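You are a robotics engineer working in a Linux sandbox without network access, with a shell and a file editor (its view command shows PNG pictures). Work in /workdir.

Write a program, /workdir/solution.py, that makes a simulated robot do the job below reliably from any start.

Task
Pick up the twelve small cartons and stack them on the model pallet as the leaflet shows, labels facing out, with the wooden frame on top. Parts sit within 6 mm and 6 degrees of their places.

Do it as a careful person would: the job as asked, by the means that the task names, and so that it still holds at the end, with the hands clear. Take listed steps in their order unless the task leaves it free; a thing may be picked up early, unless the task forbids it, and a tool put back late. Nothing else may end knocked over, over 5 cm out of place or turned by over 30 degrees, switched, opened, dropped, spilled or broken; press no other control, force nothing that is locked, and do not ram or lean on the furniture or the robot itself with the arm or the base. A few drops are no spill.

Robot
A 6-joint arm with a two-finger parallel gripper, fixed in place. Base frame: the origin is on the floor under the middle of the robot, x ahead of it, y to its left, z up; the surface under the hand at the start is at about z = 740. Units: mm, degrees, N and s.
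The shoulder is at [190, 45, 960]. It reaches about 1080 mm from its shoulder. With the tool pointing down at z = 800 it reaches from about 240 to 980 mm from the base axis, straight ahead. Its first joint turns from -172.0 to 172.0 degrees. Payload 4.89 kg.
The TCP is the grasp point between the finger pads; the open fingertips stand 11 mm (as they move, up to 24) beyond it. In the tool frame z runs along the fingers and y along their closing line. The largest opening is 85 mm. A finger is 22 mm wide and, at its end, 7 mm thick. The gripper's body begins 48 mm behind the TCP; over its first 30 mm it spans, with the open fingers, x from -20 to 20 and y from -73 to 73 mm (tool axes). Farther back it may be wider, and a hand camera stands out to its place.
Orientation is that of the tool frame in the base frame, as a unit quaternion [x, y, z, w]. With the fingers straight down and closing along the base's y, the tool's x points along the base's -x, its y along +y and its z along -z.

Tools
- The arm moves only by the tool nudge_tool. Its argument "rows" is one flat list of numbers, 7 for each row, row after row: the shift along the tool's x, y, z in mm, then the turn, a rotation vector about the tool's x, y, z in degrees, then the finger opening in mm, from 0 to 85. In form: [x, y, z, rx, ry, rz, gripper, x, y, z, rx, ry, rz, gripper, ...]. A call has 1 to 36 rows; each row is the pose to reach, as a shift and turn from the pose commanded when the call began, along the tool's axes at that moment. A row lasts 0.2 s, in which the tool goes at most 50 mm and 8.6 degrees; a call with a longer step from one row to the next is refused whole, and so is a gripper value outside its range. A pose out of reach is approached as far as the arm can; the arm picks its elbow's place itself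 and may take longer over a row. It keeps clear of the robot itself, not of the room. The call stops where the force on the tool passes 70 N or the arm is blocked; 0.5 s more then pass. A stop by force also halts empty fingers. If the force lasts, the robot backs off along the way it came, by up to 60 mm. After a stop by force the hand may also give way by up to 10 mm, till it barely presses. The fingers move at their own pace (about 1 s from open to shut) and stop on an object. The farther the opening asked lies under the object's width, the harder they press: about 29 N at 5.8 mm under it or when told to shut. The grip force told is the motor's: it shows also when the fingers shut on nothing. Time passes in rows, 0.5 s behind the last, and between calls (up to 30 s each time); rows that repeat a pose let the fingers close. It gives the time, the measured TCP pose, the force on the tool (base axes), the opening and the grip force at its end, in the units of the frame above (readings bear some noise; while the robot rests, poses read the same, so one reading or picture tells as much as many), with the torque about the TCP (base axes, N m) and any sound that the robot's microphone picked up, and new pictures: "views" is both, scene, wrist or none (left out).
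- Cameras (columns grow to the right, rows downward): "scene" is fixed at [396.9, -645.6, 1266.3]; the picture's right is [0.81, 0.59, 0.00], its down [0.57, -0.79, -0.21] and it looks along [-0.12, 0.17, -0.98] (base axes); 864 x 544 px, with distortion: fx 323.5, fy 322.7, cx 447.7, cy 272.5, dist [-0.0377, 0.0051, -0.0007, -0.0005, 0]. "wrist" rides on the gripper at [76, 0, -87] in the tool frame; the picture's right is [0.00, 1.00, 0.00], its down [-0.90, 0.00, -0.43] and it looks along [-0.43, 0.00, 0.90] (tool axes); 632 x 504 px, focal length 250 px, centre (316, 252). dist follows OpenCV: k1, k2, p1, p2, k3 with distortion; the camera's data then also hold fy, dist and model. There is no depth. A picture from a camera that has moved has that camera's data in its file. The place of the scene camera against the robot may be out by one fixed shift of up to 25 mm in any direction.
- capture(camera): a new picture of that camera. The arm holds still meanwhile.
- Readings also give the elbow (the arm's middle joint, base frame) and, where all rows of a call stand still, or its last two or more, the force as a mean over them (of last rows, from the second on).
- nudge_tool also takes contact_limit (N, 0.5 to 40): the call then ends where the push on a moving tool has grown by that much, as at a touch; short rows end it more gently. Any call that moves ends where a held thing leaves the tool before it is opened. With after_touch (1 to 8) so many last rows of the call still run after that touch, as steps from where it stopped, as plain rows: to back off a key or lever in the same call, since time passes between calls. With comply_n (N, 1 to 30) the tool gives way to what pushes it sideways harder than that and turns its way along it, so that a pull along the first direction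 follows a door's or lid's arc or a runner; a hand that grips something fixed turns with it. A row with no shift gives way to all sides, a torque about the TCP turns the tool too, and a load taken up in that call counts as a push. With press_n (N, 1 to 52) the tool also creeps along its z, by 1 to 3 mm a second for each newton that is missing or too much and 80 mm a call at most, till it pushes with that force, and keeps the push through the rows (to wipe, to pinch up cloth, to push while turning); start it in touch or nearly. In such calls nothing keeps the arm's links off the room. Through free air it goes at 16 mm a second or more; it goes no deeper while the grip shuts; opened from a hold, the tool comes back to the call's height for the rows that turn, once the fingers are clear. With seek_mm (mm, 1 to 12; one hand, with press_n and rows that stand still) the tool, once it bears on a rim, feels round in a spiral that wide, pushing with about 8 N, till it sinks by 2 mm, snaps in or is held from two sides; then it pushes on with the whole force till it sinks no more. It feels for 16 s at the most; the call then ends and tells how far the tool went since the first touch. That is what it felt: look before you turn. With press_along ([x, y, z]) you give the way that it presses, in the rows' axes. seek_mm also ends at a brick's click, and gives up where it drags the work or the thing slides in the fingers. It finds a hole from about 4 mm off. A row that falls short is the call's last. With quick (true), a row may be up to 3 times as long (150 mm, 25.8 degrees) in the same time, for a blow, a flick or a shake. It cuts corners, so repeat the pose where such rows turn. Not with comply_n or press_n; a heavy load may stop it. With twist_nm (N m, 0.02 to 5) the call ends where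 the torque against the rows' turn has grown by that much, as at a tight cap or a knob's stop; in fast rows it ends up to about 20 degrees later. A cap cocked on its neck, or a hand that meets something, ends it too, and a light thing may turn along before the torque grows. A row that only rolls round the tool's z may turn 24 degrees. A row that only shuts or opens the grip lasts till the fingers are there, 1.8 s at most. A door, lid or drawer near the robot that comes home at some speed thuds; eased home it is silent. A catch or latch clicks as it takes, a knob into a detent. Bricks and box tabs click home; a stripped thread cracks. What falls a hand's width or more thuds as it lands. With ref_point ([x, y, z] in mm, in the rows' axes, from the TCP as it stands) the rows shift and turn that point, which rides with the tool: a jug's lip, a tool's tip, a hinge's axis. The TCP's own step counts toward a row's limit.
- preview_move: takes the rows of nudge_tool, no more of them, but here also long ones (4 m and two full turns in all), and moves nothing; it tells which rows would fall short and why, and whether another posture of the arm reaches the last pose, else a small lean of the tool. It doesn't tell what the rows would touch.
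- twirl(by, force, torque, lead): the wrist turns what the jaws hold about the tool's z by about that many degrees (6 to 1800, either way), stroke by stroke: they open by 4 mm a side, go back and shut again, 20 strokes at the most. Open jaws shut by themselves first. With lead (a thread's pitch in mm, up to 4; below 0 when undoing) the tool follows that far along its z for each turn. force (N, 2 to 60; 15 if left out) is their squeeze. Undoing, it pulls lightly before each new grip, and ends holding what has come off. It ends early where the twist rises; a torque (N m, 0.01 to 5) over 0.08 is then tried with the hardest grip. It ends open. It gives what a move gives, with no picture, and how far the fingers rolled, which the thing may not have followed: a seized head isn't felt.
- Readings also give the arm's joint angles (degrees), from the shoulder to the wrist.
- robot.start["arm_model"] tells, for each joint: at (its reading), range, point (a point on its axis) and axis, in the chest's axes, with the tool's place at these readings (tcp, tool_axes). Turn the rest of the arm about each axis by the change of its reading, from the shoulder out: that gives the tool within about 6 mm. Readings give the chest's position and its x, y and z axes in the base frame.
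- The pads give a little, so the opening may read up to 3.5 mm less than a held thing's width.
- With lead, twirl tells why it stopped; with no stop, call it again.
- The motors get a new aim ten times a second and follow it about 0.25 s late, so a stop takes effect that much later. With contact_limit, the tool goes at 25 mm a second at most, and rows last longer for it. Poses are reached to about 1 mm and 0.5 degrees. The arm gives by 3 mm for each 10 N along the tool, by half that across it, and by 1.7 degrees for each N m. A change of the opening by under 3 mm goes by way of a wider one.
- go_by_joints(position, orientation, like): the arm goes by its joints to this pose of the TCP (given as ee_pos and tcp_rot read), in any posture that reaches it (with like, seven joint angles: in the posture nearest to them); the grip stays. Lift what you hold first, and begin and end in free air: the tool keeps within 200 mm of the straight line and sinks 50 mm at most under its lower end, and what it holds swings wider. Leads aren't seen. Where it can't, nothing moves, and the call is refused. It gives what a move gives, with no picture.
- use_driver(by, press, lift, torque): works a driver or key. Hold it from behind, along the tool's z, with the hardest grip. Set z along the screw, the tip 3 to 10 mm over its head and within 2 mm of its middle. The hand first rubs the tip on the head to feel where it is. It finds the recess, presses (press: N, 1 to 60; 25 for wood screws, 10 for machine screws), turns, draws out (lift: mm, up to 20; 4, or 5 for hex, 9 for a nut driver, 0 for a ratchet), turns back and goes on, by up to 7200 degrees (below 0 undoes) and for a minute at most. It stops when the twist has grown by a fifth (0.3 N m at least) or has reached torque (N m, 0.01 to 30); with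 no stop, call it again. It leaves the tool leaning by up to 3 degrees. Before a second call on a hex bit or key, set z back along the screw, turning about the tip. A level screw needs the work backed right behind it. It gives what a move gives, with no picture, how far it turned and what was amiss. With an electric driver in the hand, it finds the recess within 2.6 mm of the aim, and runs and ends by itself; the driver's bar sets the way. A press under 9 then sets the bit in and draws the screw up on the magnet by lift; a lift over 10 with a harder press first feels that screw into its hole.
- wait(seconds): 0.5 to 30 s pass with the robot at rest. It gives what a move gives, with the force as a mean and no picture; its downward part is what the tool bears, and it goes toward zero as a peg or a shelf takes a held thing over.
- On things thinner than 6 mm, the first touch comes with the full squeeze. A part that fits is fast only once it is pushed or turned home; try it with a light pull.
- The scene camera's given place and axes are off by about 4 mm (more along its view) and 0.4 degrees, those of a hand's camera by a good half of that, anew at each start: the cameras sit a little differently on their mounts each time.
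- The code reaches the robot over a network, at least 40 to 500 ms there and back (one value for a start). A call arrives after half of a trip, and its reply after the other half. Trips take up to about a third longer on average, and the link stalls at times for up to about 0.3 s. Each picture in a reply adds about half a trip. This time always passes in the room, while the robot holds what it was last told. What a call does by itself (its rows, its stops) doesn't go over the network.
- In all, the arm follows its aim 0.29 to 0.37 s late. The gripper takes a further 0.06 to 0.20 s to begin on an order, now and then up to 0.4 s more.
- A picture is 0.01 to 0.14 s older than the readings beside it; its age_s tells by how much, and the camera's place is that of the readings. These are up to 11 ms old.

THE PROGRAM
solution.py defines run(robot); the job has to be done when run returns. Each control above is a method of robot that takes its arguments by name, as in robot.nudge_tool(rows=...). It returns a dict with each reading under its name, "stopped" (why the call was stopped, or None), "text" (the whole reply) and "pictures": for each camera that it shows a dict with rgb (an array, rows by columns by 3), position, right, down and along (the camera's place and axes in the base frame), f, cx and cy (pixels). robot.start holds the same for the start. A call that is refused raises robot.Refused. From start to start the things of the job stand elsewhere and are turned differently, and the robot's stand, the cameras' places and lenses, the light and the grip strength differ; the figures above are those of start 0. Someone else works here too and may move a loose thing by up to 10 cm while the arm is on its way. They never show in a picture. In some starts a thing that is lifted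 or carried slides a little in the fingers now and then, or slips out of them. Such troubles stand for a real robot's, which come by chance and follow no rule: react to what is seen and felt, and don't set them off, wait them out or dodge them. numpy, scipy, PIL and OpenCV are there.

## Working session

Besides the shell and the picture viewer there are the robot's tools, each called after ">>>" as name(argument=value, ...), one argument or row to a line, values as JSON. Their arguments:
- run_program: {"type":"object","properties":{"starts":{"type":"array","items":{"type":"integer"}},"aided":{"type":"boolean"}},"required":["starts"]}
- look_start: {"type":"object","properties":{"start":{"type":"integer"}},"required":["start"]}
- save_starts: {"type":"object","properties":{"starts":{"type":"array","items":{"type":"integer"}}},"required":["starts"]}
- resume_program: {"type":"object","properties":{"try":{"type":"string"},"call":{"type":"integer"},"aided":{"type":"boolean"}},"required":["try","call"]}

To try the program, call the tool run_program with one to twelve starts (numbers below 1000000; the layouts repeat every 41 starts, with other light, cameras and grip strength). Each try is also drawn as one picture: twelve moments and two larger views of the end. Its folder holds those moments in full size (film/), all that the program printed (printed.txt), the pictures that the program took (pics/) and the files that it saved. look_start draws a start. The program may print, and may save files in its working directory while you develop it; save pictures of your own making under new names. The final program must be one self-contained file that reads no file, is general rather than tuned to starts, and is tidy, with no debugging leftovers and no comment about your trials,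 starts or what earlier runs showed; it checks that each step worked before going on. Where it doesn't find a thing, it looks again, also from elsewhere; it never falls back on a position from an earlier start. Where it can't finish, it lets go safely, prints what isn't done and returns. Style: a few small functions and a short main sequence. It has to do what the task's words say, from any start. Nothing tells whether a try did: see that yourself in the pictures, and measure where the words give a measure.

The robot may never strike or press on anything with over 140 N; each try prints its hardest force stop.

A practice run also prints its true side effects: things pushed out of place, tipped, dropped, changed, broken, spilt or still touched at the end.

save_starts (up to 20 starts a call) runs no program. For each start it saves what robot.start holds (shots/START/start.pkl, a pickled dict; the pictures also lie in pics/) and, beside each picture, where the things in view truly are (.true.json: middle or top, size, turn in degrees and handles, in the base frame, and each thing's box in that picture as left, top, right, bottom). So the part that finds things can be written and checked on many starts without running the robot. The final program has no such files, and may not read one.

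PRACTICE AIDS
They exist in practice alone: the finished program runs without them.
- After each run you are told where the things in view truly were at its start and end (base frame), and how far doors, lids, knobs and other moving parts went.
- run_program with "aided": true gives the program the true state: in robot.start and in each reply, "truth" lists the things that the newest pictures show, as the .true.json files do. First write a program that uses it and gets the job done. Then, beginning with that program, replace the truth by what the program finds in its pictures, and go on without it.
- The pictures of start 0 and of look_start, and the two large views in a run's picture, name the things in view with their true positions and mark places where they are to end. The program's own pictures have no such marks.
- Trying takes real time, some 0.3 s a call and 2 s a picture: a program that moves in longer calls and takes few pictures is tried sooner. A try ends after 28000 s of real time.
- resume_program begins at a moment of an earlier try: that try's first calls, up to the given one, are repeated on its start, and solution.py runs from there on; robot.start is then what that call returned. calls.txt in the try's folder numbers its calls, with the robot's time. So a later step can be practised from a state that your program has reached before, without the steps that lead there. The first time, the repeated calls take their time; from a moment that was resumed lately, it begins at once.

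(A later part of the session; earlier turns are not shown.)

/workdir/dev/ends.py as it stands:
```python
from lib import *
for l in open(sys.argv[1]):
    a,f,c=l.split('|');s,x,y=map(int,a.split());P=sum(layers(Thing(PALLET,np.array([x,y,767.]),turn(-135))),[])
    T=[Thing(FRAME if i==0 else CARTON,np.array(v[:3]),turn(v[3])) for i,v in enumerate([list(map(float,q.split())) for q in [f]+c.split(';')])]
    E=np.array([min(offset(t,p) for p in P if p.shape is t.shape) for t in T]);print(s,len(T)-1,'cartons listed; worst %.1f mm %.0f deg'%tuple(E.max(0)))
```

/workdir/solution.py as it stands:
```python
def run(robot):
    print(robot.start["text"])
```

View /workdir/dev/a.png

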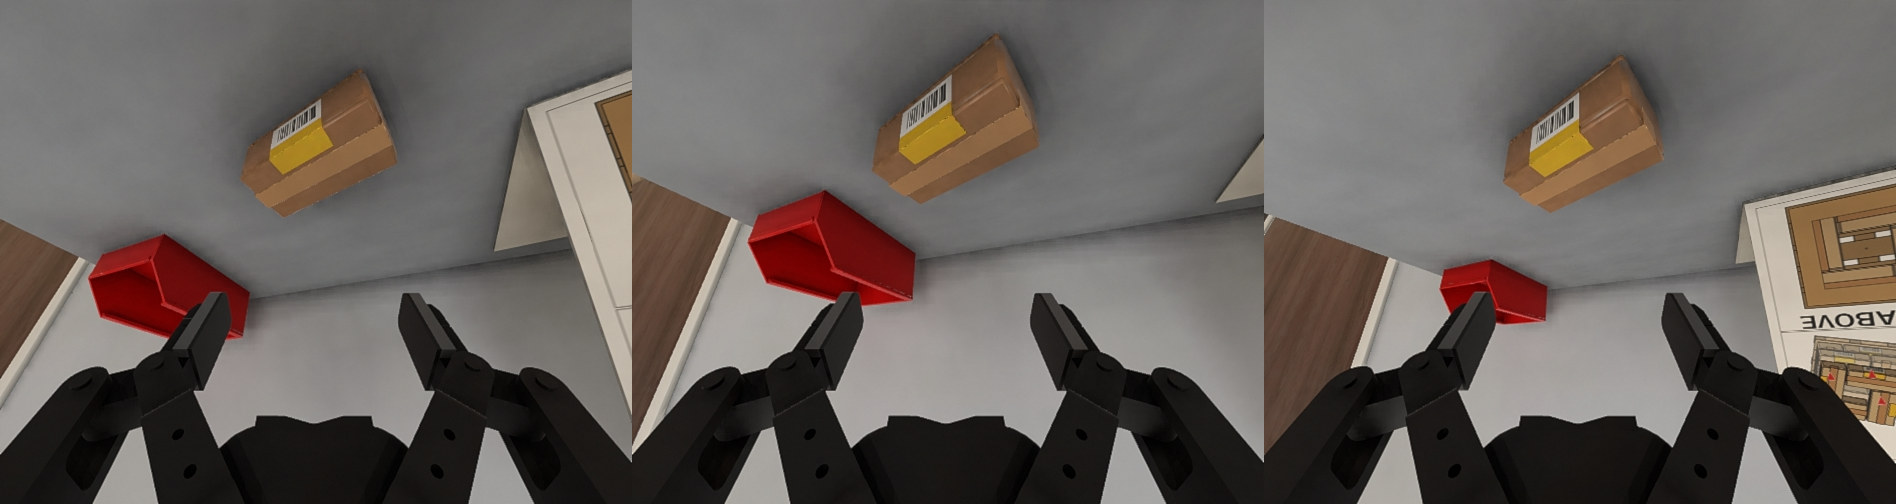

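>>> resume_program(
  try="020_start416",
  call=169,
)

```text
start 416: the program ran to its end; ended at 372 s after 0 calls; force stops 0; side effects: pl carton6 is still touched; picture: runs/023_start416/film.png
truly, at the start (base frame, mm): small carton middle [280.0, -726.0, 761.0], turned 123.0 degrees; small carton middle [356.0, -617.0, 761.0], turned 46.0 degrees; small carton middle [414.0, -660.0, 761.0], turned 51.0 degrees; small carton middle [484.0, -762.0, 761.0], turned -45.0 degrees; small carton middle [228.0, -602.0, 761.0], turned 94.0 degrees; small carton middle [489.0, -907.0, 761.0], turned -121.0 degrees; small carton middle [116.0, -747.0, 761.0], turned 80.0 degrees; small carton middle [357.0, -892.0, 761.0], turned -102.0 degrees; small carton middle [700.0, -126.0, 761.0], turned -142.0 degrees; small carton middle [573.0, -309.0, 761.0], turned -22.0 degrees; small carton middle [685.0, -405.0, 761.0], turned -144.0 degrees; small carton middle [773.0, -470.0, 761.0], turned 132.0 degrees; top frame middle [870.0, -286.0, 748.0], turned 92.0 degrees; model pallet middle [534.0, -534.0, 755.0], turned -135.0 degrees
truly, at the end (base frame, mm): small carton middle [517.0, -590.0, 830.0], turned -45.0 degrees; small carton middle [517.0, -480.0, 788.0], turned -135.0 degrees; small carton middle [478.0, -550.0, 788.0], turned -45.0 degrees; small carton middle [589.0, -552.0, 830.0], turned 45.0 degrees; small carton middle [478.0, -518.0, 830.0], turned -135.0 degrees; small carton middle [464.0, -964.0, 761.0], turned -120.0 degrees; small carton middle [588.0, -515.0, 872.0], turned 135.0 degrees; small carton middle [480.0, -552.0, 872.0], turned -45.0 degrees; small carton middle [517.0, -479.0, 872.0], turned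 -135.0 degrees; small carton middle [551.0, -590.0, 788.0], turned 45.0 degrees; small carton middle [588.0, -516.0, 788.0], turned 135.0 degrees; small carton middle [550.0, -478.0, 830.0], turned 135.0 degrees; top frame middle [870.0, -286.0, 748.0], turned 92.0 degrees; parts bin middle [407.0, -1184.0, 778.0], turned -132.0 degrees; leaflet middle [816.0, -723.0, 873.0], turned -130.0 degrees; model pallet middle [534.0, -534.0, 755.0], turned -135.0 degrees
time_s: 371.5
ee_pos: [490.4, -908.5, 801.3]
tcp_rot: [0.515, 0.817, -0.14, 0.218]
force: [0.0, -0.1, 0.2]
ft_torque: [0.0, 0.04, -0.02]
opening: 0.0
grasp_force: 27.2
joint angles: [-73.3, 75.0, 0.0, 31.1, 135.8, 85.9, -7.7]
elbow: [185.0, -390.1, 1067.9]
joints allow a turn about the tool's z of: [180.0, -160.0]
chest position: [-0.1, -0.1, 960.0]
chest axes: [[1.0, 0.0, 0.0], [0.0, 1.0, 0.0], [0.0, 0.0, 1.0]]
stopped in row 13: the force on the tool changed by as much as was asked; the commanded pose now lies on the row's line, as far along as the tool got
```

```bash
cd /workdir; cp dev/final_v1.py solution.py; cmp solution.py runs/020_start40/solution.py && echo same
```

```text
same
```

>>> run_program(
  starts=[421,422,423,424,428,429,433,434,438,441,442,443],
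)

```text
start 421: the program ran to its end; ended at 494 s after 197 calls; force stops 0; side effects: none; picture: runs/024_start421/film.png
truly, at the start (base frame, mm): small carton middle [297.0, -504.0, 761.0], turned 77.0 degrees; small carton middle [531.0, -833.0, 761.0], turned -102.0 degrees; small carton middle [382.0, -591.0, 761.0], turned 167.0 degrees; small carton middle [496.0, -691.0, 761.0], turned -139.0 degrees; small carton middle [163.0, -590.0, 761.0], turned -112.0 degrees; small carton middle [212.0, -671.0, 761.0], turned 50.0 degrees; small carton middle [319.0, -725.0, 761.0], turned -170.0 degrees; small carton middle [266.0, -854.0, 761.0], turned 111.0 degrees; small carton middle [579.0, -185.0, 761.0], turned 79.0 degrees; small carton middle [671.0, -237.0, 761.0], turned 56.0 degrees; small carton middle [730.0, -377.0, 761.0], turned 45.0 degrees; small carton middle [474.0, -277.0, 761.0], turned -140.0 degrees; top frame middle [905.0, -185.0, 748.0], turned 123.0 degrees
truly, at the end (base frame, mm): small carton middle [591.0, -481.0, 830.0], turned 45.0 degrees; small carton middle [478.0, -481.0, 872.0], turned -45.0 degrees; small carton middle [552.0, -518.0, 788.0], turned 45.0 degrees; small carton middle [589.0, -445.0, 872.0], turned 135.0 degrees; small carton middle [514.0, -408.0, 872.0], turned -135.0 degrees; small carton middle [517.0, -517.0, 830.0], turned -45.0 degrees; small carton middle [553.0, -518.0, 872.0], turned 44.0 degrees; small carton middle [479.0, -448.0, 830.0], turned -135.0 degrees; small carton middle [551.0, -406.0, 830.0], turned 135.0 degrees; small carton middle [587.0, -445.0, 788.0], turned 135.0 degrees; small carton middle [478.0, -481.0, 788.0], turned -45.0 degrees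; top frame middle [534.0, -463.0, 901.0], turned 135.0 degrees; model pallet middle [534.0, -463.0, 755.0], turned -135.0 degrees
The twelve cartons and the frame are stacked.

start 422: the program ran to its end; ended at 472 s after 208 calls; force stops 0; side effects: none; picture: runs/024_start422/film.png
truly, at the start (base frame, mm): small carton middle [352.0, -352.0, 761.0], turned -117.0 degrees; small carton middle [156.0, -649.0, 761.0], turned -131.0 degrees; small carton middle [386.0, -648.0, 761.0], turned 58.0 degrees; small carton middle [579.0, -574.0, 761.0], turned -110.0 degrees; small carton middle [229.0, -527.0, 761.0], turned 133.0 degrees; small carton middle [435.0, -730.0, 761.0], turned 36.0 degrees; small carton middle [206.0, -723.0, 761.0], turned -118.0 degrees; small carton middle [374.0, -893.0, 761.0], turned -136.0 degrees; small carton middle [504.0, -257.0, 761.0], turned -151.0 degrees; small carton middle [561.0, -133.0, 761.0], turned 35.0 degrees; small carton middle [666.0, -274.0, 761.0], turned 143.0 degrees; small carton middle [718.0, -414.0, 761.0], turned 108.0 degrees; top frame middle [799.0, -140.0, 748.0], turned -123.0 degrees
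truly, at the end (base frame, mm): small carton middle [408.0, -479.0, 788.0], turned -46.0 degrees; small carton middle [448.0, -409.0, 872.0], turned -135.0 degrees; small carton middle [518.0, -446.0, 788.0], turned 135.0 degrees; small carton middle [446.0, -409.0, 788.0], turned -135.0 degrees; small carton middle [520.0, -481.0, 830.0], turned 45.0 degrees; small carton middle [481.0, -408.0, 830.0], turned 135.0 degrees; small carton middle [518.0, -446.0, 872.0], turned 135.0 degrees; small carton middle [480.0, -517.0, 872.0], turned 45.0 degrees; small carton middle [482.0, -517.0, 788.0], turned 45.0 degrees; small carton middle [410.0, -481.0, 872.0], turned -45.0 degrees; small carton middle [444.0, -519.0, 830.0], turned -45.0 degrees; small carton middle [409.0, -446.0, 830.0], turned -134.0 degrees; top frame middle [463.0, -463.0, 901.0], turned -135.0 degrees; model pallet middle [463.0, -463.0, 755.0], turned -135.0 degrees; leaflet middle [652.0, -735.0, 873.0], turned -138.0 degrees
The twelve cartons and the frame are stacked.

start 423: the program ran to its end; ended at 408 s after 190 calls; force stops 0; side effects: none; picture: runs/024_start423/film.png
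truly, at the start (base frame, mm): small carton middle [260.0, -435.0, 761.0], turned -64.0 degrees; small carton middle [399.0, -300.0, 761.0], turned 23.0 degrees; small carton middle [399.0, -478.0, 761.0], turned 122.0 degrees; small carton middle [459.0, -637.0, 761.0], turned 141.0 degrees; small carton middle [138.0, -558.0, 761.0], turned -106.0 degrees; small carton middle [235.0, -605.0, 761.0], turned 60.0 degrees; small carton middle [319.0, -648.0, 761.0], turned -138.0 degrees; small carton middle [434.0, -810.0, 761.0], turned 22.0 degrees; small carton middle [502.0, -188.0, 761.0], turned -18.0 degrees; small carton middle [626.0, -216.0, 761.0], turned -133.0 degrees; small carton middle [744.0, -334.0, 761.0], turned 146.0 degrees; small carton middle [875.0, -253.0, 761.0], turned -84.0 degrees; top frame middle [759.0, -86.0, 748.0], turned 178.0 degrees; model pallet middle [534.0, -392.0, 755.0], turned -135.0 degrees
truly, at the end (base frame, mm): small carton middle [515.0, -446.0, 830.0], turned -46.0 degrees; small carton middle [516.0, -338.0, 788.0], turned -135.0 degrees; small carton middle [481.0, -411.0, 788.0], turned -45.0 degrees; small carton middle [481.0, -373.0, 830.0], turned -135.0 degrees; small carton middle [551.0, -448.0, 872.0], turned 45.0 degrees; small carton middle [480.0, -410.0, 872.0], turned -45.0 degrees; small carton middle [552.0, -336.0, 830.0], turned 135.0 degrees; small carton middle [588.0, -374.0, 872.0], turned 135.0 degrees; small carton middle [552.0, -448.0, 788.0], turned 45.0 degrees; small carton middle [588.0, -374.0, 788.0], turned 135.0 degrees; small carton middle [590.0, -409.0, 830.0], turned 45.0 degrees; small carton middle [517.0, -337.0, 872.0], turned -135.0 degrees; top frame middle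 [534.0, -391.0, 901.0], turned 135.0 degrees; model pallet middle [534.0, -392.0, 755.0], turned -135.0 degrees; leaflet middle [794.0, -597.0, 873.0], turned -143.0 degrees
The twelve cartons and the frame are stacked.

start 424: the program ran to its end; ended at 607 s after 237 calls; force stops 0; side effects: none; picture: runs/024_start424/film.png
truly, at the start (base frame, mm): small carton middle [467.0, -294.0, 761.0], turned 153.0 degrees; small carton middle [366.0, -396.0, 761.0], turned 89.0 degrees; small carton middle [286.0, -502.0, 761.0], turned -29.0 degrees; small carton middle [527.0, -652.0, 761.0], turned -49.0 degrees; small carton middle [216.0, -644.0, 761.0], turned -94.0 degrees; small carton middle [455.0, -727.0, 761.0], turned 123.0 degrees; small carton middle [363.0, -664.0, 761.0], turned -128.0 degrees; small carton middle [348.0, -837.0, 761.0], turned 106.0 degrees; small carton middle [611.0, -264.0, 761.0], turned 42.0 degrees; small carton middle [720.0, -492.0, 761.0], turned 70.0 degrees; small carton middle [698.0, -320.0, 761.0], turned -37.0 degrees; small carton middle [876.0, -453.0, 761.0], turned -132.0 degrees; top frame middle [774.0, -86.0, 748.0], turned 102.0 degrees; model pallet middle [534.0, -463.0, 755.0], turned -135.0 degrees
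truly, at the end (base frame, mm): small carton middle [515.0, -409.0, 788.0], turned -135.0 degrees; small carton middle [479.0, -480.0, 788.0], turned -45.0 degrees; small carton middle [551.0, -407.0, 830.0], turned 136.0 degrees; small carton middle [588.0, -445.0, 788.0], turned 135.0 degrees; small carton middle [518.0, -407.0, 872.0], turned -135.0 degrees; small carton middle [479.0, -481.0, 872.0], turned -45.0 degrees; small carton middle [515.0, -517.0, 830.0], turned -45.0 degrees; small carton middle [589.0, -442.0, 872.0], turned 135.0 degrees; small carton middle [590.0, -479.0, 830.0], turned 46.0 degrees; small carton middle [551.0, -518.0, 788.0], turned 45.0 degrees; small carton middle [479.0, -444.0, 830.0], turned -135.0 degrees; small carton middle [553.0, -518.0, 872.0], turned 45.0 degrees; top frame middle [534.0, -465.0, 901.0], turned 135.0 degrees; model pallet middle [534.0, -463.0, 755.0], turned -135.0 degrees; leaflet middle [728.0, -736.0, 873.0], turned -139.0 degrees
Trying anew: stopped in row 9: the held thing left the tool; the commanded pose is now the measured one
Trying anew: stopped in row 1: the held thing left the tool; the commanded pose is now the measured one
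The twelve cartons and the frame are stacked.

start 428: the program ran to its end; ended at 473 s after 200 calls; force stops 0; side effects: none; picture: runs/024_start428/film.png
truly, at the start (base frame, mm): small carton middle [350.0, -485.0, 761.0], turned -137.0 degrees; small carton middle [380.0, -574.0, 761.0], turned -138.0 degrees; small carton middle [435.0, -637.0, 761.0], turned 34.0 degrees; small carton middle [523.0, -731.0, 761.0], turned 167.0 degrees; small carton middle [236.0, -571.0, 761.0], turned -143.0 degrees; small carton middle [288.0, -690.0, 761.0], turned 35.0 degrees; small carton middle [319.0, -802.0, 761.0], turned -114.0 degrees; small carton middle [525.0, -915.0, 761.0], turned 12.0 degrees; small carton middle [635.0, -256.0, 761.0], turned 31.0 degrees; small carton middle [450.0, -406.0, 761.0], turned 21.0 degrees; small carton middle [696.0, -593.0, 761.0], turned -145.0 degrees; small carton middle [779.0, -473.0, 761.0], turned 42.0 degrees; top frame middle [865.0, -208.0, 748.0], turned -51.0 degrees
truly, at the end (base frame, mm): small carton middle [515.0, -480.0, 830.0], turned -135.0 degrees; small carton middle [624.0, -481.0, 788.0], turned 135.0 degrees; small carton middle [551.0, -444.0, 872.0], turned -135.0 degrees; small carton middle [514.0, -516.0, 872.0], turned -45.0 degrees; small carton middle [623.0, -480.0, 872.0], turned 135.0 degrees; small carton middle [586.0, -554.0, 872.0], turned 45.0 degrees; small carton middle [586.0, -443.0, 830.0], turned 135.0 degrees; small carton middle [551.0, -444.0, 788.0], turned -135.0 degrees; top frame middle [569.0, -498.0, 901.0], turned -45.0 degrees; model pallet middle [569.0, -499.0, 755.0], turned -135.0 degrees; leaflet middle [831.0, -686.0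, 873.0], turned -136.0 degrees
The twelve cartons and the frame are stacked.

start 429: the program ran to its end; ended at 564 s after 231 calls; force stops 0; side effects: none; picture: runs/024_start429/film.png
truly, at the start (base frame, mm): small carton middle [207.0, -632.0, 761.0], turned 76.0 degrees; small carton middle [295.0, -689.0, 761.0], turned -131.0 degrees; small carton middle [367.0, -726.0, 761.0], turned -140.0 degrees; small carton middle [498.0, -817.0, 761.0], turned -103.0 degrees; small carton middle [337.0, -508.0, 761.0], turned 102.0 degrees; small carton middle [450.0, -964.0, 761.0], turned -150.0 degrees; small carton middle [178.0, -798.0, 761.0], turned 168.0 degrees; small carton middle [318.0, -916.0, 761.0], turned 83.0 degrees; small carton middle [551.0, -333.0, 761.0], turned -107.0 degrees; small carton middle [597.0, -727.0, 761.0], turned 41.0 degrees; small carton middle [646.0, -485.0, 761.0], turned -16.0 degrees; small carton middle [863.0, -436.0, 761.0], turned -20.0 degrees; top frame middle [709.0, -218.0, 748.0], turned -101.0 degrees; model pallet middle [499.0, -569.0, 755.0], turned -135.0 degrees
truly, at the end (base frame, mm): small carton middle [481.0, -624.0, 830.0], turned -45.0 degrees; small carton middle [553.0, -585.0, 830.0], turned 44.0 degrees; small carton middle [515.0, -624.0, 788.0], turned 45.0 degrees; small carton middle [445.0, -550.0, 830.0], turned -136.0 degrees; small carton middle [481.0, -515.0, 788.0], turned -135.0 degrees; small carton middle [516.0, -624.0, 872.0], turned 45.0 degrees; small carton middle [553.0, -552.0, 872.0], turned 135.0 degrees; small carton middle [482.0, -513.0, 872.0], turned -135.0 degrees; small carton middle [515.0, -514.0, 830.0], turned 135.0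 degrees; small carton middle [555.0, -552.0, 788.0], turned 135.0 degrees; small carton middle [443.0, -587.0, 788.0], turned -45.0 degrees; small carton middle [445.0, -587.0, 872.0], turned -45.0 degrees; top frame middle [498.0, -569.0, 901.0], turned -135.0 degrees; model pallet middle [499.0, -569.0, 755.0], turned -135.0 degrees; leaflet middle [782.0, -763.0, 873.0], turned -134.0 degrees
Trying anew: stopped in row 13: the held thing left the tool; the commanded pose is now the measured one
The twelve cartons and the frame are stacked.

start 433: the program ran to its end; ended at 479 s after 225 calls; force stops 0; side effects: none; picture: runs/024_start433/film.png
truly, at the start (base frame, mm): small carton middle [285.0, -551.0, 761.0], turned -153.0 degrees; small carton middle [389.0, -606.0, 761.0], turned 10.0 degrees; small carton middle [723.0, -558.0, 761.0], turned 46.0 degrees; small carton middle [526.0, -739.0, 761.0], turned 50.0 degrees; small carton middle [135.0, -675.0, 761.0], turned 26.0 degrees; small carton middle [256.0, -695.0, 761.0], turned -138.0 degrees; small carton middle [436.0, -696.0, 761.0], turned -140.0 degrees; small carton middle [406.0, -940.0, 761.0], turned 29.0 degrees; small carton middle [692.0, -155.0, 761.0], turned -138.0 degrees; small carton middle [578.0, -259.0, 761.0], turned 1.0 degrees; small carton middle [706.0, -363.0, 761.0], turned 110.0 degrees; small carton middle [839.0, -464.0, 761.0], turned 57.0 degrees; top frame middle [904.0, -195.0, 748.0], turned -68.0 degrees; model pallet middle [569.0, -499.0, 755.0], turned -135.0 degrees
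truly, at the end (base frame, mm): small carton middle [514.0, -481.0, 830.0], turned -135.0 degrees; small carton middle [514.0, -517.0, 788.0], turned -45.0 degrees; small carton middle [586.0, -443.0, 830.0], turned 135.0 degrees; small carton middle [551.0, -444.0, 872.0], turned -135.0 degrees; small carton middle [515.0, -516.0, 872.0], turned -45.0 degrees; small carton middle [625.0, -516.0, 830.0], turned 45.0 degrees; small carton middle [588.0, -552.0, 872.0], turned 45.0 degrees; small carton middle [551.0, -553.0, 830.0], turned -45.0 degrees; small carton middle [587.0, -554.0, 788.0], turned 45.0 degrees; small carton middle [551.0, -444.0, 788.0], turned -135.0 degrees; small carton middle [624.0, -480.0, 872.0], turned 135.0 degrees; top frame middle [569.0, -498.0, 901.0], turned -45.0 degrees; model pallet middle [569.0, -499.0, 755.0], turned -135.0 degrees; leaflet middle [848.0, -690.0, 873.0], turned -137.0 degrees
Trying anew: the fingers did not close on the carton
The twelve cartons and the frame are stacked.

start 434: the program ran to its end; ended at 438 s after 198 calls; force stops 0; side effects: none; picture: runs/024_start434/film.png
truly, at the start (base frame, mm): small carton middle [212.0, -415.0, 761.0], turned 143.0 degrees; small carton middle [187.0, -543.0, 761.0], turned -129.0 degrees; small carton middle [287.0, -586.0, 761.0], turned -163.0 degrees; small carton middle [370.0, -683.0, 761.0], turned -60.0 degrees; small carton middle [52.0, -566.0, 761.0], turned 146.0 degrees; small carton middle [99.0, -658.0, 761.0], turned 49.0 degrees; small carton middle [139.0, -763.0, 761.0], turned -108.0 degrees; small carton middle [322.0, -847.0, 761.0], turned -55.0 degrees; small carton middle [283.0, -334.0, 761.0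], turned -59.0 degrees; small carton middle [420.0, -250.0, 761.0], turned 59.0 degrees; small carton middle [569.0, -238.0, 761.0], turned 155.0 degrees; small carton middle [679.0, -340.0, 761.0], turned -38.0 degrees; top frame middle [691.0, -135.0, 748.0], turned -41.0 degrees; model pallet middle [392.0, -463.0, 755.0], turned -135.0 degrees
truly, at the end (base frame, mm): small carton middle [447.0, -445.0, 788.0], turned 135.0 degrees; small carton middle [447.0, -482.0, 830.0], turned 45.0 degrees; small carton middle [338.0, -480.0, 788.0], turned -45.0 degrees; small carton middle [412.0, -409.0, 830.0], turned 135.0 degrees; small carton middle [376.0, -408.0, 872.0], turned -135.0 degrees; small carton middle [336.0, -483.0, 872.0], turned -46.0 degrees; small carton middle [409.0, -519.0, 872.0], turned 45.0 degrees; small carton middle [447.0, -446.0, 872.0], turned 135.0 degrees; small carton middle [375.0, -409.0, 788.0], turned -135.0 degrees; small carton middle [410.0, -517.0, 788.0], turned 45.0 degrees; small carton middle [338.0, -444.0, 830.0], turned -135.0 degrees; small carton middle [373.0, -517.0, 830.0], turned -44.0 degrees; top frame middle [392.0, -463.0, 901.0], turned -45.0 degrees; model pallet middle [392.0, -463.0, 755.0], turned -135.0 degrees; leaflet middle [646.0, -686.0, 873.0], turned -129.0 degrees
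The twelve cartons and the frame are stacked.

start 438: the program ran to its end; ended at 534 s after 241 calls; force stops 0; side effects: none; picture: runs/024_start438/film.png
truly, at the start (base frame, mm): small carton middle [317.0, -456.0, 761.0], turned -32.0 degrees; small carton middle [274.0, -588.0, 761.0], turned -41.0 degrees; small carton middle [356.0, -694.0, 761.0], turned 42.0 degrees; small carton middle [412.0, -821.0, 761.0], turned 68.0 degrees; small carton middle [71.0, -814.0, 761.0], turned -71.0 degrees; small carton middle [214.0, -688.0, 761.0], turned 45.0 degrees; small carton middle [103.0, -661.0, 761.0], turned -76.0 degrees; small carton middle [363.0, -980.0, 761.0], turned -112.0 degrees; small carton middle [671.0, -273.0, 761.0], turned 34.0 degrees; small carton middle [606.0, -455.0, 761.0], turned -46.0 degrees; small carton middle [569.0, -680.0, 761.0], turned 27.0 degrees; small carton middle [567.0, -215.0, 761.0], turned 80.0 degrees; top frame middle [785.0, -419.0, 748.0], turned -42.0 degrees; model pallet middle [463.0, -534.0, 755.0], turned -135.0 degrees
truly, at the end (base frame, mm): small carton middle [516.0, -517.0, 788.0], turned 135.0 degrees; small carton middle [518.0, -553.0, 830.0], turned 45.0 degrees; small carton middle [409.0, -552.0, 788.0], turned -45.0 degrees; small carton middle [482.0, -478.0, 830.0], turned 135.0 degrees; small carton middle [519.0, -517.0, 872.0], turned 135.0 degrees; small carton middle [408.0, -516.0, 830.0], turned -136.0 degrees; small carton middle [446.0, -480.0, 872.0], turned -135.0 degrees; small carton middle [482.0, -588.0, 872.0], turned 46.0 degrees; small carton middle [445.0, -589.0, 830.0], turned -44.0 degrees; small carton middle [446.0, -478.0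, 788.0], turned -135.0 degrees; small carton middle [481.0, -588.0, 788.0], turned 46.0 degrees; small carton middle [408.0, -552.0, 872.0], turned -45.0 degrees; top frame middle [464.0, -534.0, 901.0], turned -45.0 degrees; model pallet middle [463.0, -534.0, 755.0], turned -135.0 degrees; leaflet middle [734.0, -755.0, 873.0], turned -135.0 degrees
Trying anew: stopped in row 5: the held thing left the tool; the commanded pose is now the measured one
Trying anew: stopped in row 8: the held thing left the tool; the commanded pose is now the measured one
The twelve cartons and the frame are stacked.

start 441: the program ran to its end; ended at 465 s after 217 calls; force stops 0; side effects: none; picture: runs/024_start441/film.png
truly, at the start (base frame, mm): small carton middle [206.0, -628.0, 761.0], turned 53.0 degrees; small carton middle [245.0, -711.0, 761.0], turned -126.0 degrees; small carton middle [298.0, -540.0, 761.0], turned -122.0 degrees; small carton middle [396.0, -931.0, 761.0], turned 159.0 degrees; small carton middle [50.0, -816.0, 761.0], turned -34.0 degrees; small carton middle [212.0, -900.0, 761.0], turned 139.0 degrees; small carton middle [345.0, -730.0, 761.0], turned 36.0 degrees; small carton middle [291.0, -987.0, 761.0], turned 33.0 degrees; small carton middle [377.0, -428.0, 761.0], turned -173.0 degrees; small carton middle [547.0, -432.0, 761.0], turned 22.0 degrees; small carton middle [488.0, -331.0, 761.0], turned -168.0 degrees; small carton middle [697.0, -520.0, 761.0], turned 164.0 degrees; top frame middle [726.0, -217.0, 748.0], turned -126.0 degrees; model pallet middle [463.0, -605.0, 755.0], turned -135.0 degrees
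truly, at the end (base frame, mm): small carton middle [481.0, -550.0, 830.0], turned 135.0 degrees; small carton middle [480.0, -659.0, 788.0], turned 45.0 degrees; small carton middle [446.0, -549.0, 788.0], turned -136.0 degrees; small carton middle [519.0, -586.0, 872.0], turned 135.0 degrees; small carton middle [444.0, -550.0, 872.0], turned -135.0 degrees; small carton middle [409.0, -623.0, 872.0], turned -45.0 degrees; small carton middle [409.0, -622.0, 788.0], turned -45.0 degrees; small carton middle [481.0, -658.0, 872.0], turned 45.0 degrees; small carton middle [517.0, -586.0, 788.0], turned 136.0 degrees; small carton middle [409.0, -585.0, 830.0], turned -135.0 degrees; small carton middle [447.0, -660.0, 830.0], turned -45.0 degrees; small carton middle [519.0, -622.0, 830.0], turned 45.0 degrees; top frame middle [463.0, -606.0, 901.0], turned -135.0 degrees; model pallet middle [463.0, -605.0, 755.0], turned -135.0 degrees; leaflet middle [775.0, -771.0, 873.0], turned -143.0 degrees
Trying anew: the fingers met something on their way down
The twelve cartons and the frame are stacked.

start 442: the program ran to its end; ended at 528 s after 222 calls; force stops 0; side effects: none; picture: runs/024_start442/film.png
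truly, at the start (base frame, mm): small carton middle [308.0, -518.0, 761.0], turned 73.0 degrees; small carton middle [343.0, -622.0, 761.0], turned -122.0 degrees; small carton middle [567.0, -701.0, 761.0], turned 161.0 degrees; small carton middle [781.0, -528.0, 761.0], turned -137.0 degrees; small carton middle [166.0, -645.0, 761.0], turned 57.0 degrees; small carton middle [434.0, -924.0, 761.0], turned 49.0 degrees; small carton middle [369.0, -737.0, 761.0], turned -105.0 degrees; small carton middle [556.0, -841.0, 761.0], turned 159.0 degrees; small carton middle [438.0, -393.0, 761.0], turned -127.0 degrees; small carton middle [828.0, -408.0, 761.0], turned -31.0 degrees; small carton middle [723.0, -335.0, 761.0], turned -111.0 degrees; small carton middle [951.0, -364.0, 761.0], turned -1.0 degrees; top frame middle [872.0, -161.0, 748.0], turned 60.0 degrees
truly, at the end (base frame, mm): small carton middle [587.0, -442.0, 830.0], turned 135.0 degrees; small carton middle [624.0, -516.0, 830.0], turned 45.0 degrees; small carton middle [552.0, -441.0, 788.0], turned -135.0 degrees; small carton middle [624.0, -480.0, 788.0], turned 135.0 degrees; small carton middle [624.0, -479.0, 872.0], turned 135.0 degrees; small carton middle [588.0, -554.0, 872.0], turned 45.0 degrees; small carton middle [550.0, -553.0, 830.0], turned -45.0 degrees; small carton middle [514.0, -516.0, 872.0], turned -46.0 degrees; small carton middle [515.0, -515.0, 788.0], turned -45.0 degrees; small carton middle [514.0, -481.0, 830.0], turned -135.0 degrees; small carton middle [587.0, -553.0, 788.0], turned 45.0 degrees; small carton middle [551.0, -443.0, 872.0], turned -134.0 degrees; top frame middle [569.0, -500.0, 901.0], turned 45.0 degrees; model pallet middle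 [569.0, -499.0, 755.0], turned -135.0 degrees; leaflet middle [842.0, -724.0, 873.0], turned -137.0 degrees
Trying anew: stopped in row 4: the held thing left the tool; the commanded pose is now the measured one
The twelve cartons and the frame are stacked.

start 443: the program ran to its end; ended at 514 s after 222 calls; force stops 0; side effects: none; picture: runs/024_start443/film.png
truly, at the start (base frame, mm): small carton middle [263.0, -642.0, 761.0], turned 82.0 degrees; small carton middle [343.0, -723.0, 761.0], turned -119.0 degrees; small carton middle [359.0, -541.0, 761.0], turned -99.0 degrees; small carton middle [418.0, -820.0, 761.0], turned 115.0 degrees; small carton middle [141.0, -760.0, 761.0], turned 75.0 degrees; small carton middle [172.0, -894.0, 761.0], turned 47.0 degrees; small carton middle [307.0, -899.0, 761.0], turned -131.0 degrees; small carton middle [445.0, -961.0, 761.0], turned 55.0 degrees; small carton middle [624.0, -283.0, 761.0], turned -162.0 degrees; small carton middle [524.0, -371.0, 761.0], turned -151.0 degrees; small carton middle [685.0, -424.0, 761.0], turned -15.0 degrees; small carton middle [763.0, -562.0, 761.0], turned -26.0 degrees; top frame middle [826.0, -303.0, 748.0], turned -117.0 degrees; model pallet middle [534.0, -605.0, 755.0], turned -135.0 degrees
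truly, at the end (base frame, mm): small carton middle [479.0, -587.0, 830.0], turned -135.0 degrees; small carton middle [517.0, -550.0, 788.0], turned -135.0 degrees; small carton middle [480.0, -622.0, 788.0], turned -45.0 degrees; small carton middle [551.0, -549.0, 830.0], turned 135.0 degrees; small carton middle [516.0, -550.0, 872.0], turned -135.0 degrees; small carton middle [590.0, -587.0, 872.0], turned 135.0 degrees; small carton middle [480.0, -622.0, 872.0], turned -45.0 degrees; small carton middle [553.0, -659.0, 872.0], turned 45.0 degrees; small carton middle [515.0, -659.0, 830.0], turned -45.0 degrees; small carton middle [552.0, -659.0, 788.0], turned 45.0 degrees; small carton middle [588.0, -623.0, 830.0], turned 45.0 degrees; small carton middle [589.0, -586.0, 788.0], turned 135.0 degrees; top frame middle [533.0, -604.0, 901.0], turned -135.0 degrees; model pallet middle [534.0, -605.0, 755.0], turned -135.0 degrees; leaflet middle [835.0, -796.0, 873.0], turned -136.0 degrees
Trying anew: stopped in row 22: the held thing left the tool; the commanded pose is now the measured one
The twelve cartons and the frame are stacked.
```

```bash
cd /workdir/dev; cat > ends2.txt <<'E'
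421 534 -463 | 534 -463 901 135 | 591 -481 830 45; 478 -481 872 -45; 552 -518 788 45; 589 -445 872 135; 514 -408 872 -135; 517 -517 830 -45; 553 -518 872 44; 479 -448 830 -135; 551 -406 830 135; 587 -445 788 135; 478 -481 788 -45
422 463 -463 | 463 -463 901 -135 | 408 -479 788 -46; 448 -409 872 -135; 518 -446 788 135; 446 -409 788 -135; 520 -481 830 45; 481 -408 830 135; 518 -446 872 135; 480 -517 872 45; 482 -517 788 45; 410 -481 872 -45; 444 -519 830 -45; 409 -446 830 -134
423 534 -392 | 534 -391 901 135 | 515 -446 830 -46; 516 -338 788 -135; 481 -411 788 -45; 481 -373 830 -135; 551 -448 872 45; 480 -410 872 -45; 552 -336 830 135; 588 -374 872 135; 552 -448 788 45; 588 -374 788 135; 590 -409 830 45; 517 -337 872 -135
424 534 -463 | 534 -465 901 135 | 515 -409 788 -135; 479 -480 788 -45; 551 -407 830 136; 588 -445 788 135; 518 -407 872 -135; 479 -481 872 -45; 515 -517 830 -45; 589 -442 872 135; 590 -479 830 46; 551 -518 788 45; 479 -444 830 -135; 553 -518 872 45
428 569 -499 | 569 -498 901 -45 | 515 -480 830 -135; 624 -481 788 135; 551 -444 872 -135; 514 -516 872 -45; 623 -480 872 135; 586 -554 872 45; 586 -443 830 135; 551 -444 788 -135
429 499 -569 | 498 -569 901 -135 | 481 -624 830 -45; 553 -585 830 44; 515 -624 788 45; 445 -550 830 -136; 481 -515 788 -135; 516 -624 872 45; 553 -552 872 135; 482 -513 872 -135; 515 -514 830 135; 555 -552 788 135; 443 -587 788 -45; 445 -587 872 -45
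433 569 -499 | 569 -498 901 -45 | 514 -481 830 -135; 514 -517 788 -45; 586 -443 830 135; 551 -444 872 -135; 515 -516 872 -45; 625 -516 830 45; 588 -552 872 45; 551 -553 830 -45; 587 -554 788 45; 551 -444 788 -135; 624 -480 872 135
434 392 -463 | 392 -463 901 -45 | 447 -445 788 135; 447 -482 830 45; 338 -480 788 -45; 412 -409 830 135; 376 -408 872 -135; 336 -483 872 -46; 409 -519 872 45; 447 -446 872 135; 375 -409 788 -135; 410 -517 788 45; 338 -444 830 -135; 373 -517 830 -44
438 463 -534 | 464 -534 901 -45 | 516 -517 788 135; 518 -553 830 45; 409 -552 788 -45; 482 -478 830 135; 519 -517 872 135; 408 -516 830 -136; 446 -480 872 -135; 482 -588 872 46; 445 -589 830 -44; 446 -478 788 -135; 481 -588 788 46; 408 -552 872 -45
441 463 -605 | 463 -606 901 -135 | 481 -550 830 135; 480 -659 788 45; 446 -549 788 -136; 519 -586 872 135; 444 -550 872 -135; 409 -623 872 -45; 409 -622 788 -45; 481 -658 872 45; 517 -586 788 136; 409 -585 830 -135; 447 -660 830 -45; 519 -622 830 45
442 569 -499 | 569 -500 901 45 | 587 -442 830 135; 624 -516 830 45; 552 -441 788 -135; 624 -480 788 135; 624 -479 872 135; 588 -554 872 45; 550 -553 830 -45; 514 -516 872 -46; 515 -515 788 -45; 514 -481 830 -135; 587 -553 788 45; 551 -443 872 -134
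443 534 -605 | 533 -604 901 -135 | 479 -587 830 -135; 517 -550 788 -135; 480 -622 788 -45; 551 -549 830 135; 516 -550 872 -135; 590 -587 872 135; 480 -622 872 -45; 553 -659 872 45; 515 -659 830 -45; 552 -659 788 45; 588 -623 830 45; 589 -586 788 135
E
python ends.py ends2.txt; cd ..; cat runs/020_*/printed.txt runs/024_*/printed.txt | sed 's/row [0-9]*//' | sort | uniq -c; grep -l "left the tool" runs/020_*/printed.txt runs/024_*/printed.txt | wc -l; cmp solution.py runs/024_start443/solution.py && echo same; grep -c "pickle\|truth\|open(" solution.py
```

```text
421 11 cartons listed; worst 2.7 mm 1 deg
422 12 cartons listed; worst 2.8 mm 1 deg
423 12 cartons listed; worst 2.3 mm 1 deg
424 12 cartons listed; worst 3.3 mm 1 deg
428 8 cartons listed; worst 1.6 mm 0 deg
429 12 cartons listed; worst 1.9 mm 1 deg
433 11 cartons listed; worst 2.3 mm 0 deg
434 12 cartons listed; worst 2.6 mm 1 deg
438 12 cartons listed; worst 2.0 mm 1 deg
441 12 cartons listed; worst 2.5 mm 1 deg
442 12 cartons listed; worst 3.2 mm 1 deg
443 12 cartons listed; worst 1.6 mm 0 deg
     24 The twelve cartons and the frame are stacked.
     11 Trying anew: stopped in : the held thing left the tool; the commanded pose is now the measured one
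      1 Trying anew: the arm fell short
      2 Trying anew: the fingers did not close on the carton
      1 Trying anew: the fingers met something on their way down
8
same
0
```

View /workdir/runs/024_start428/film.png

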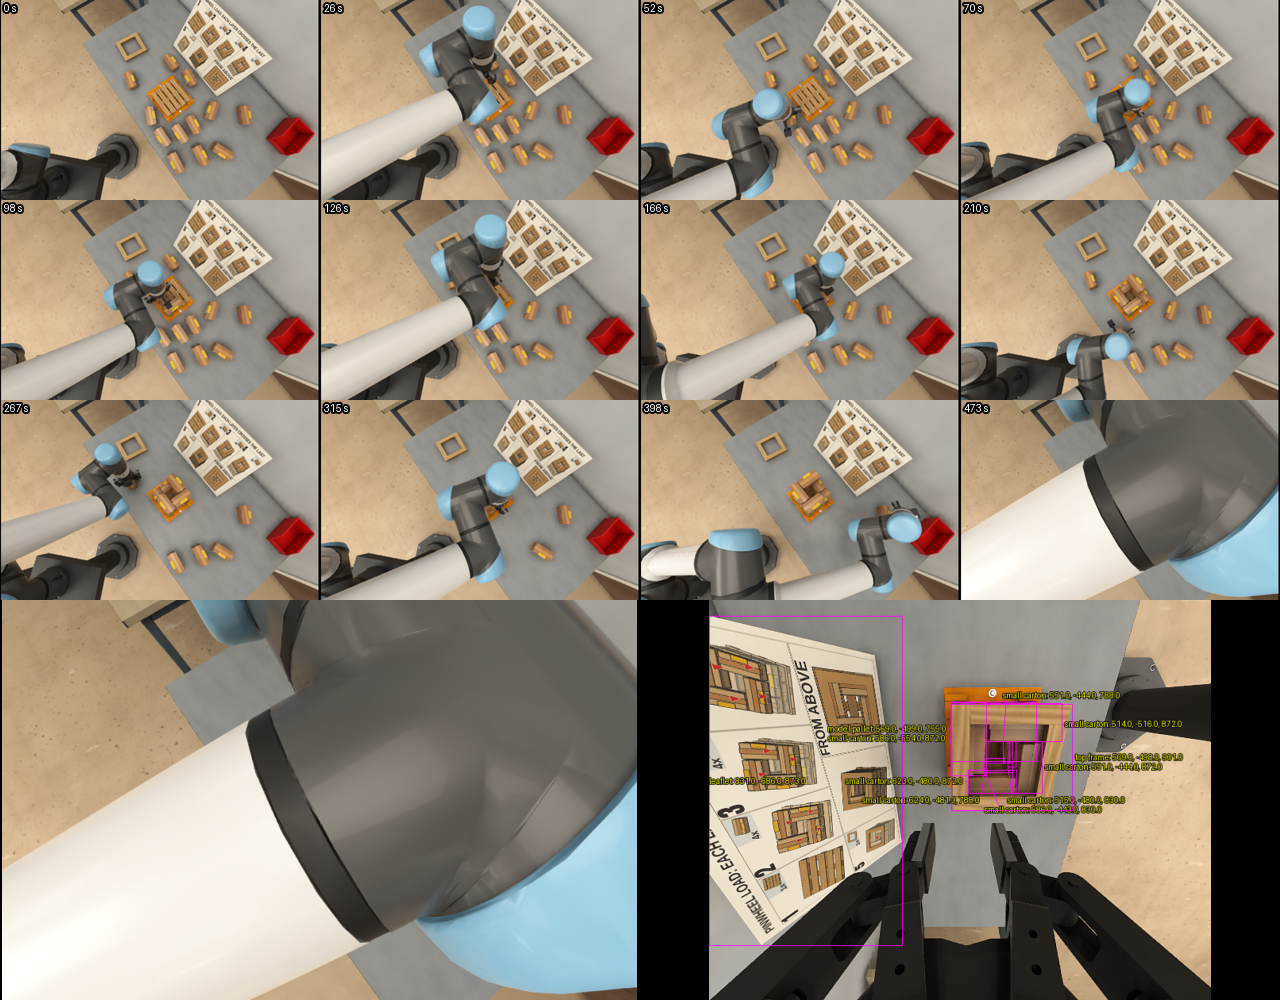

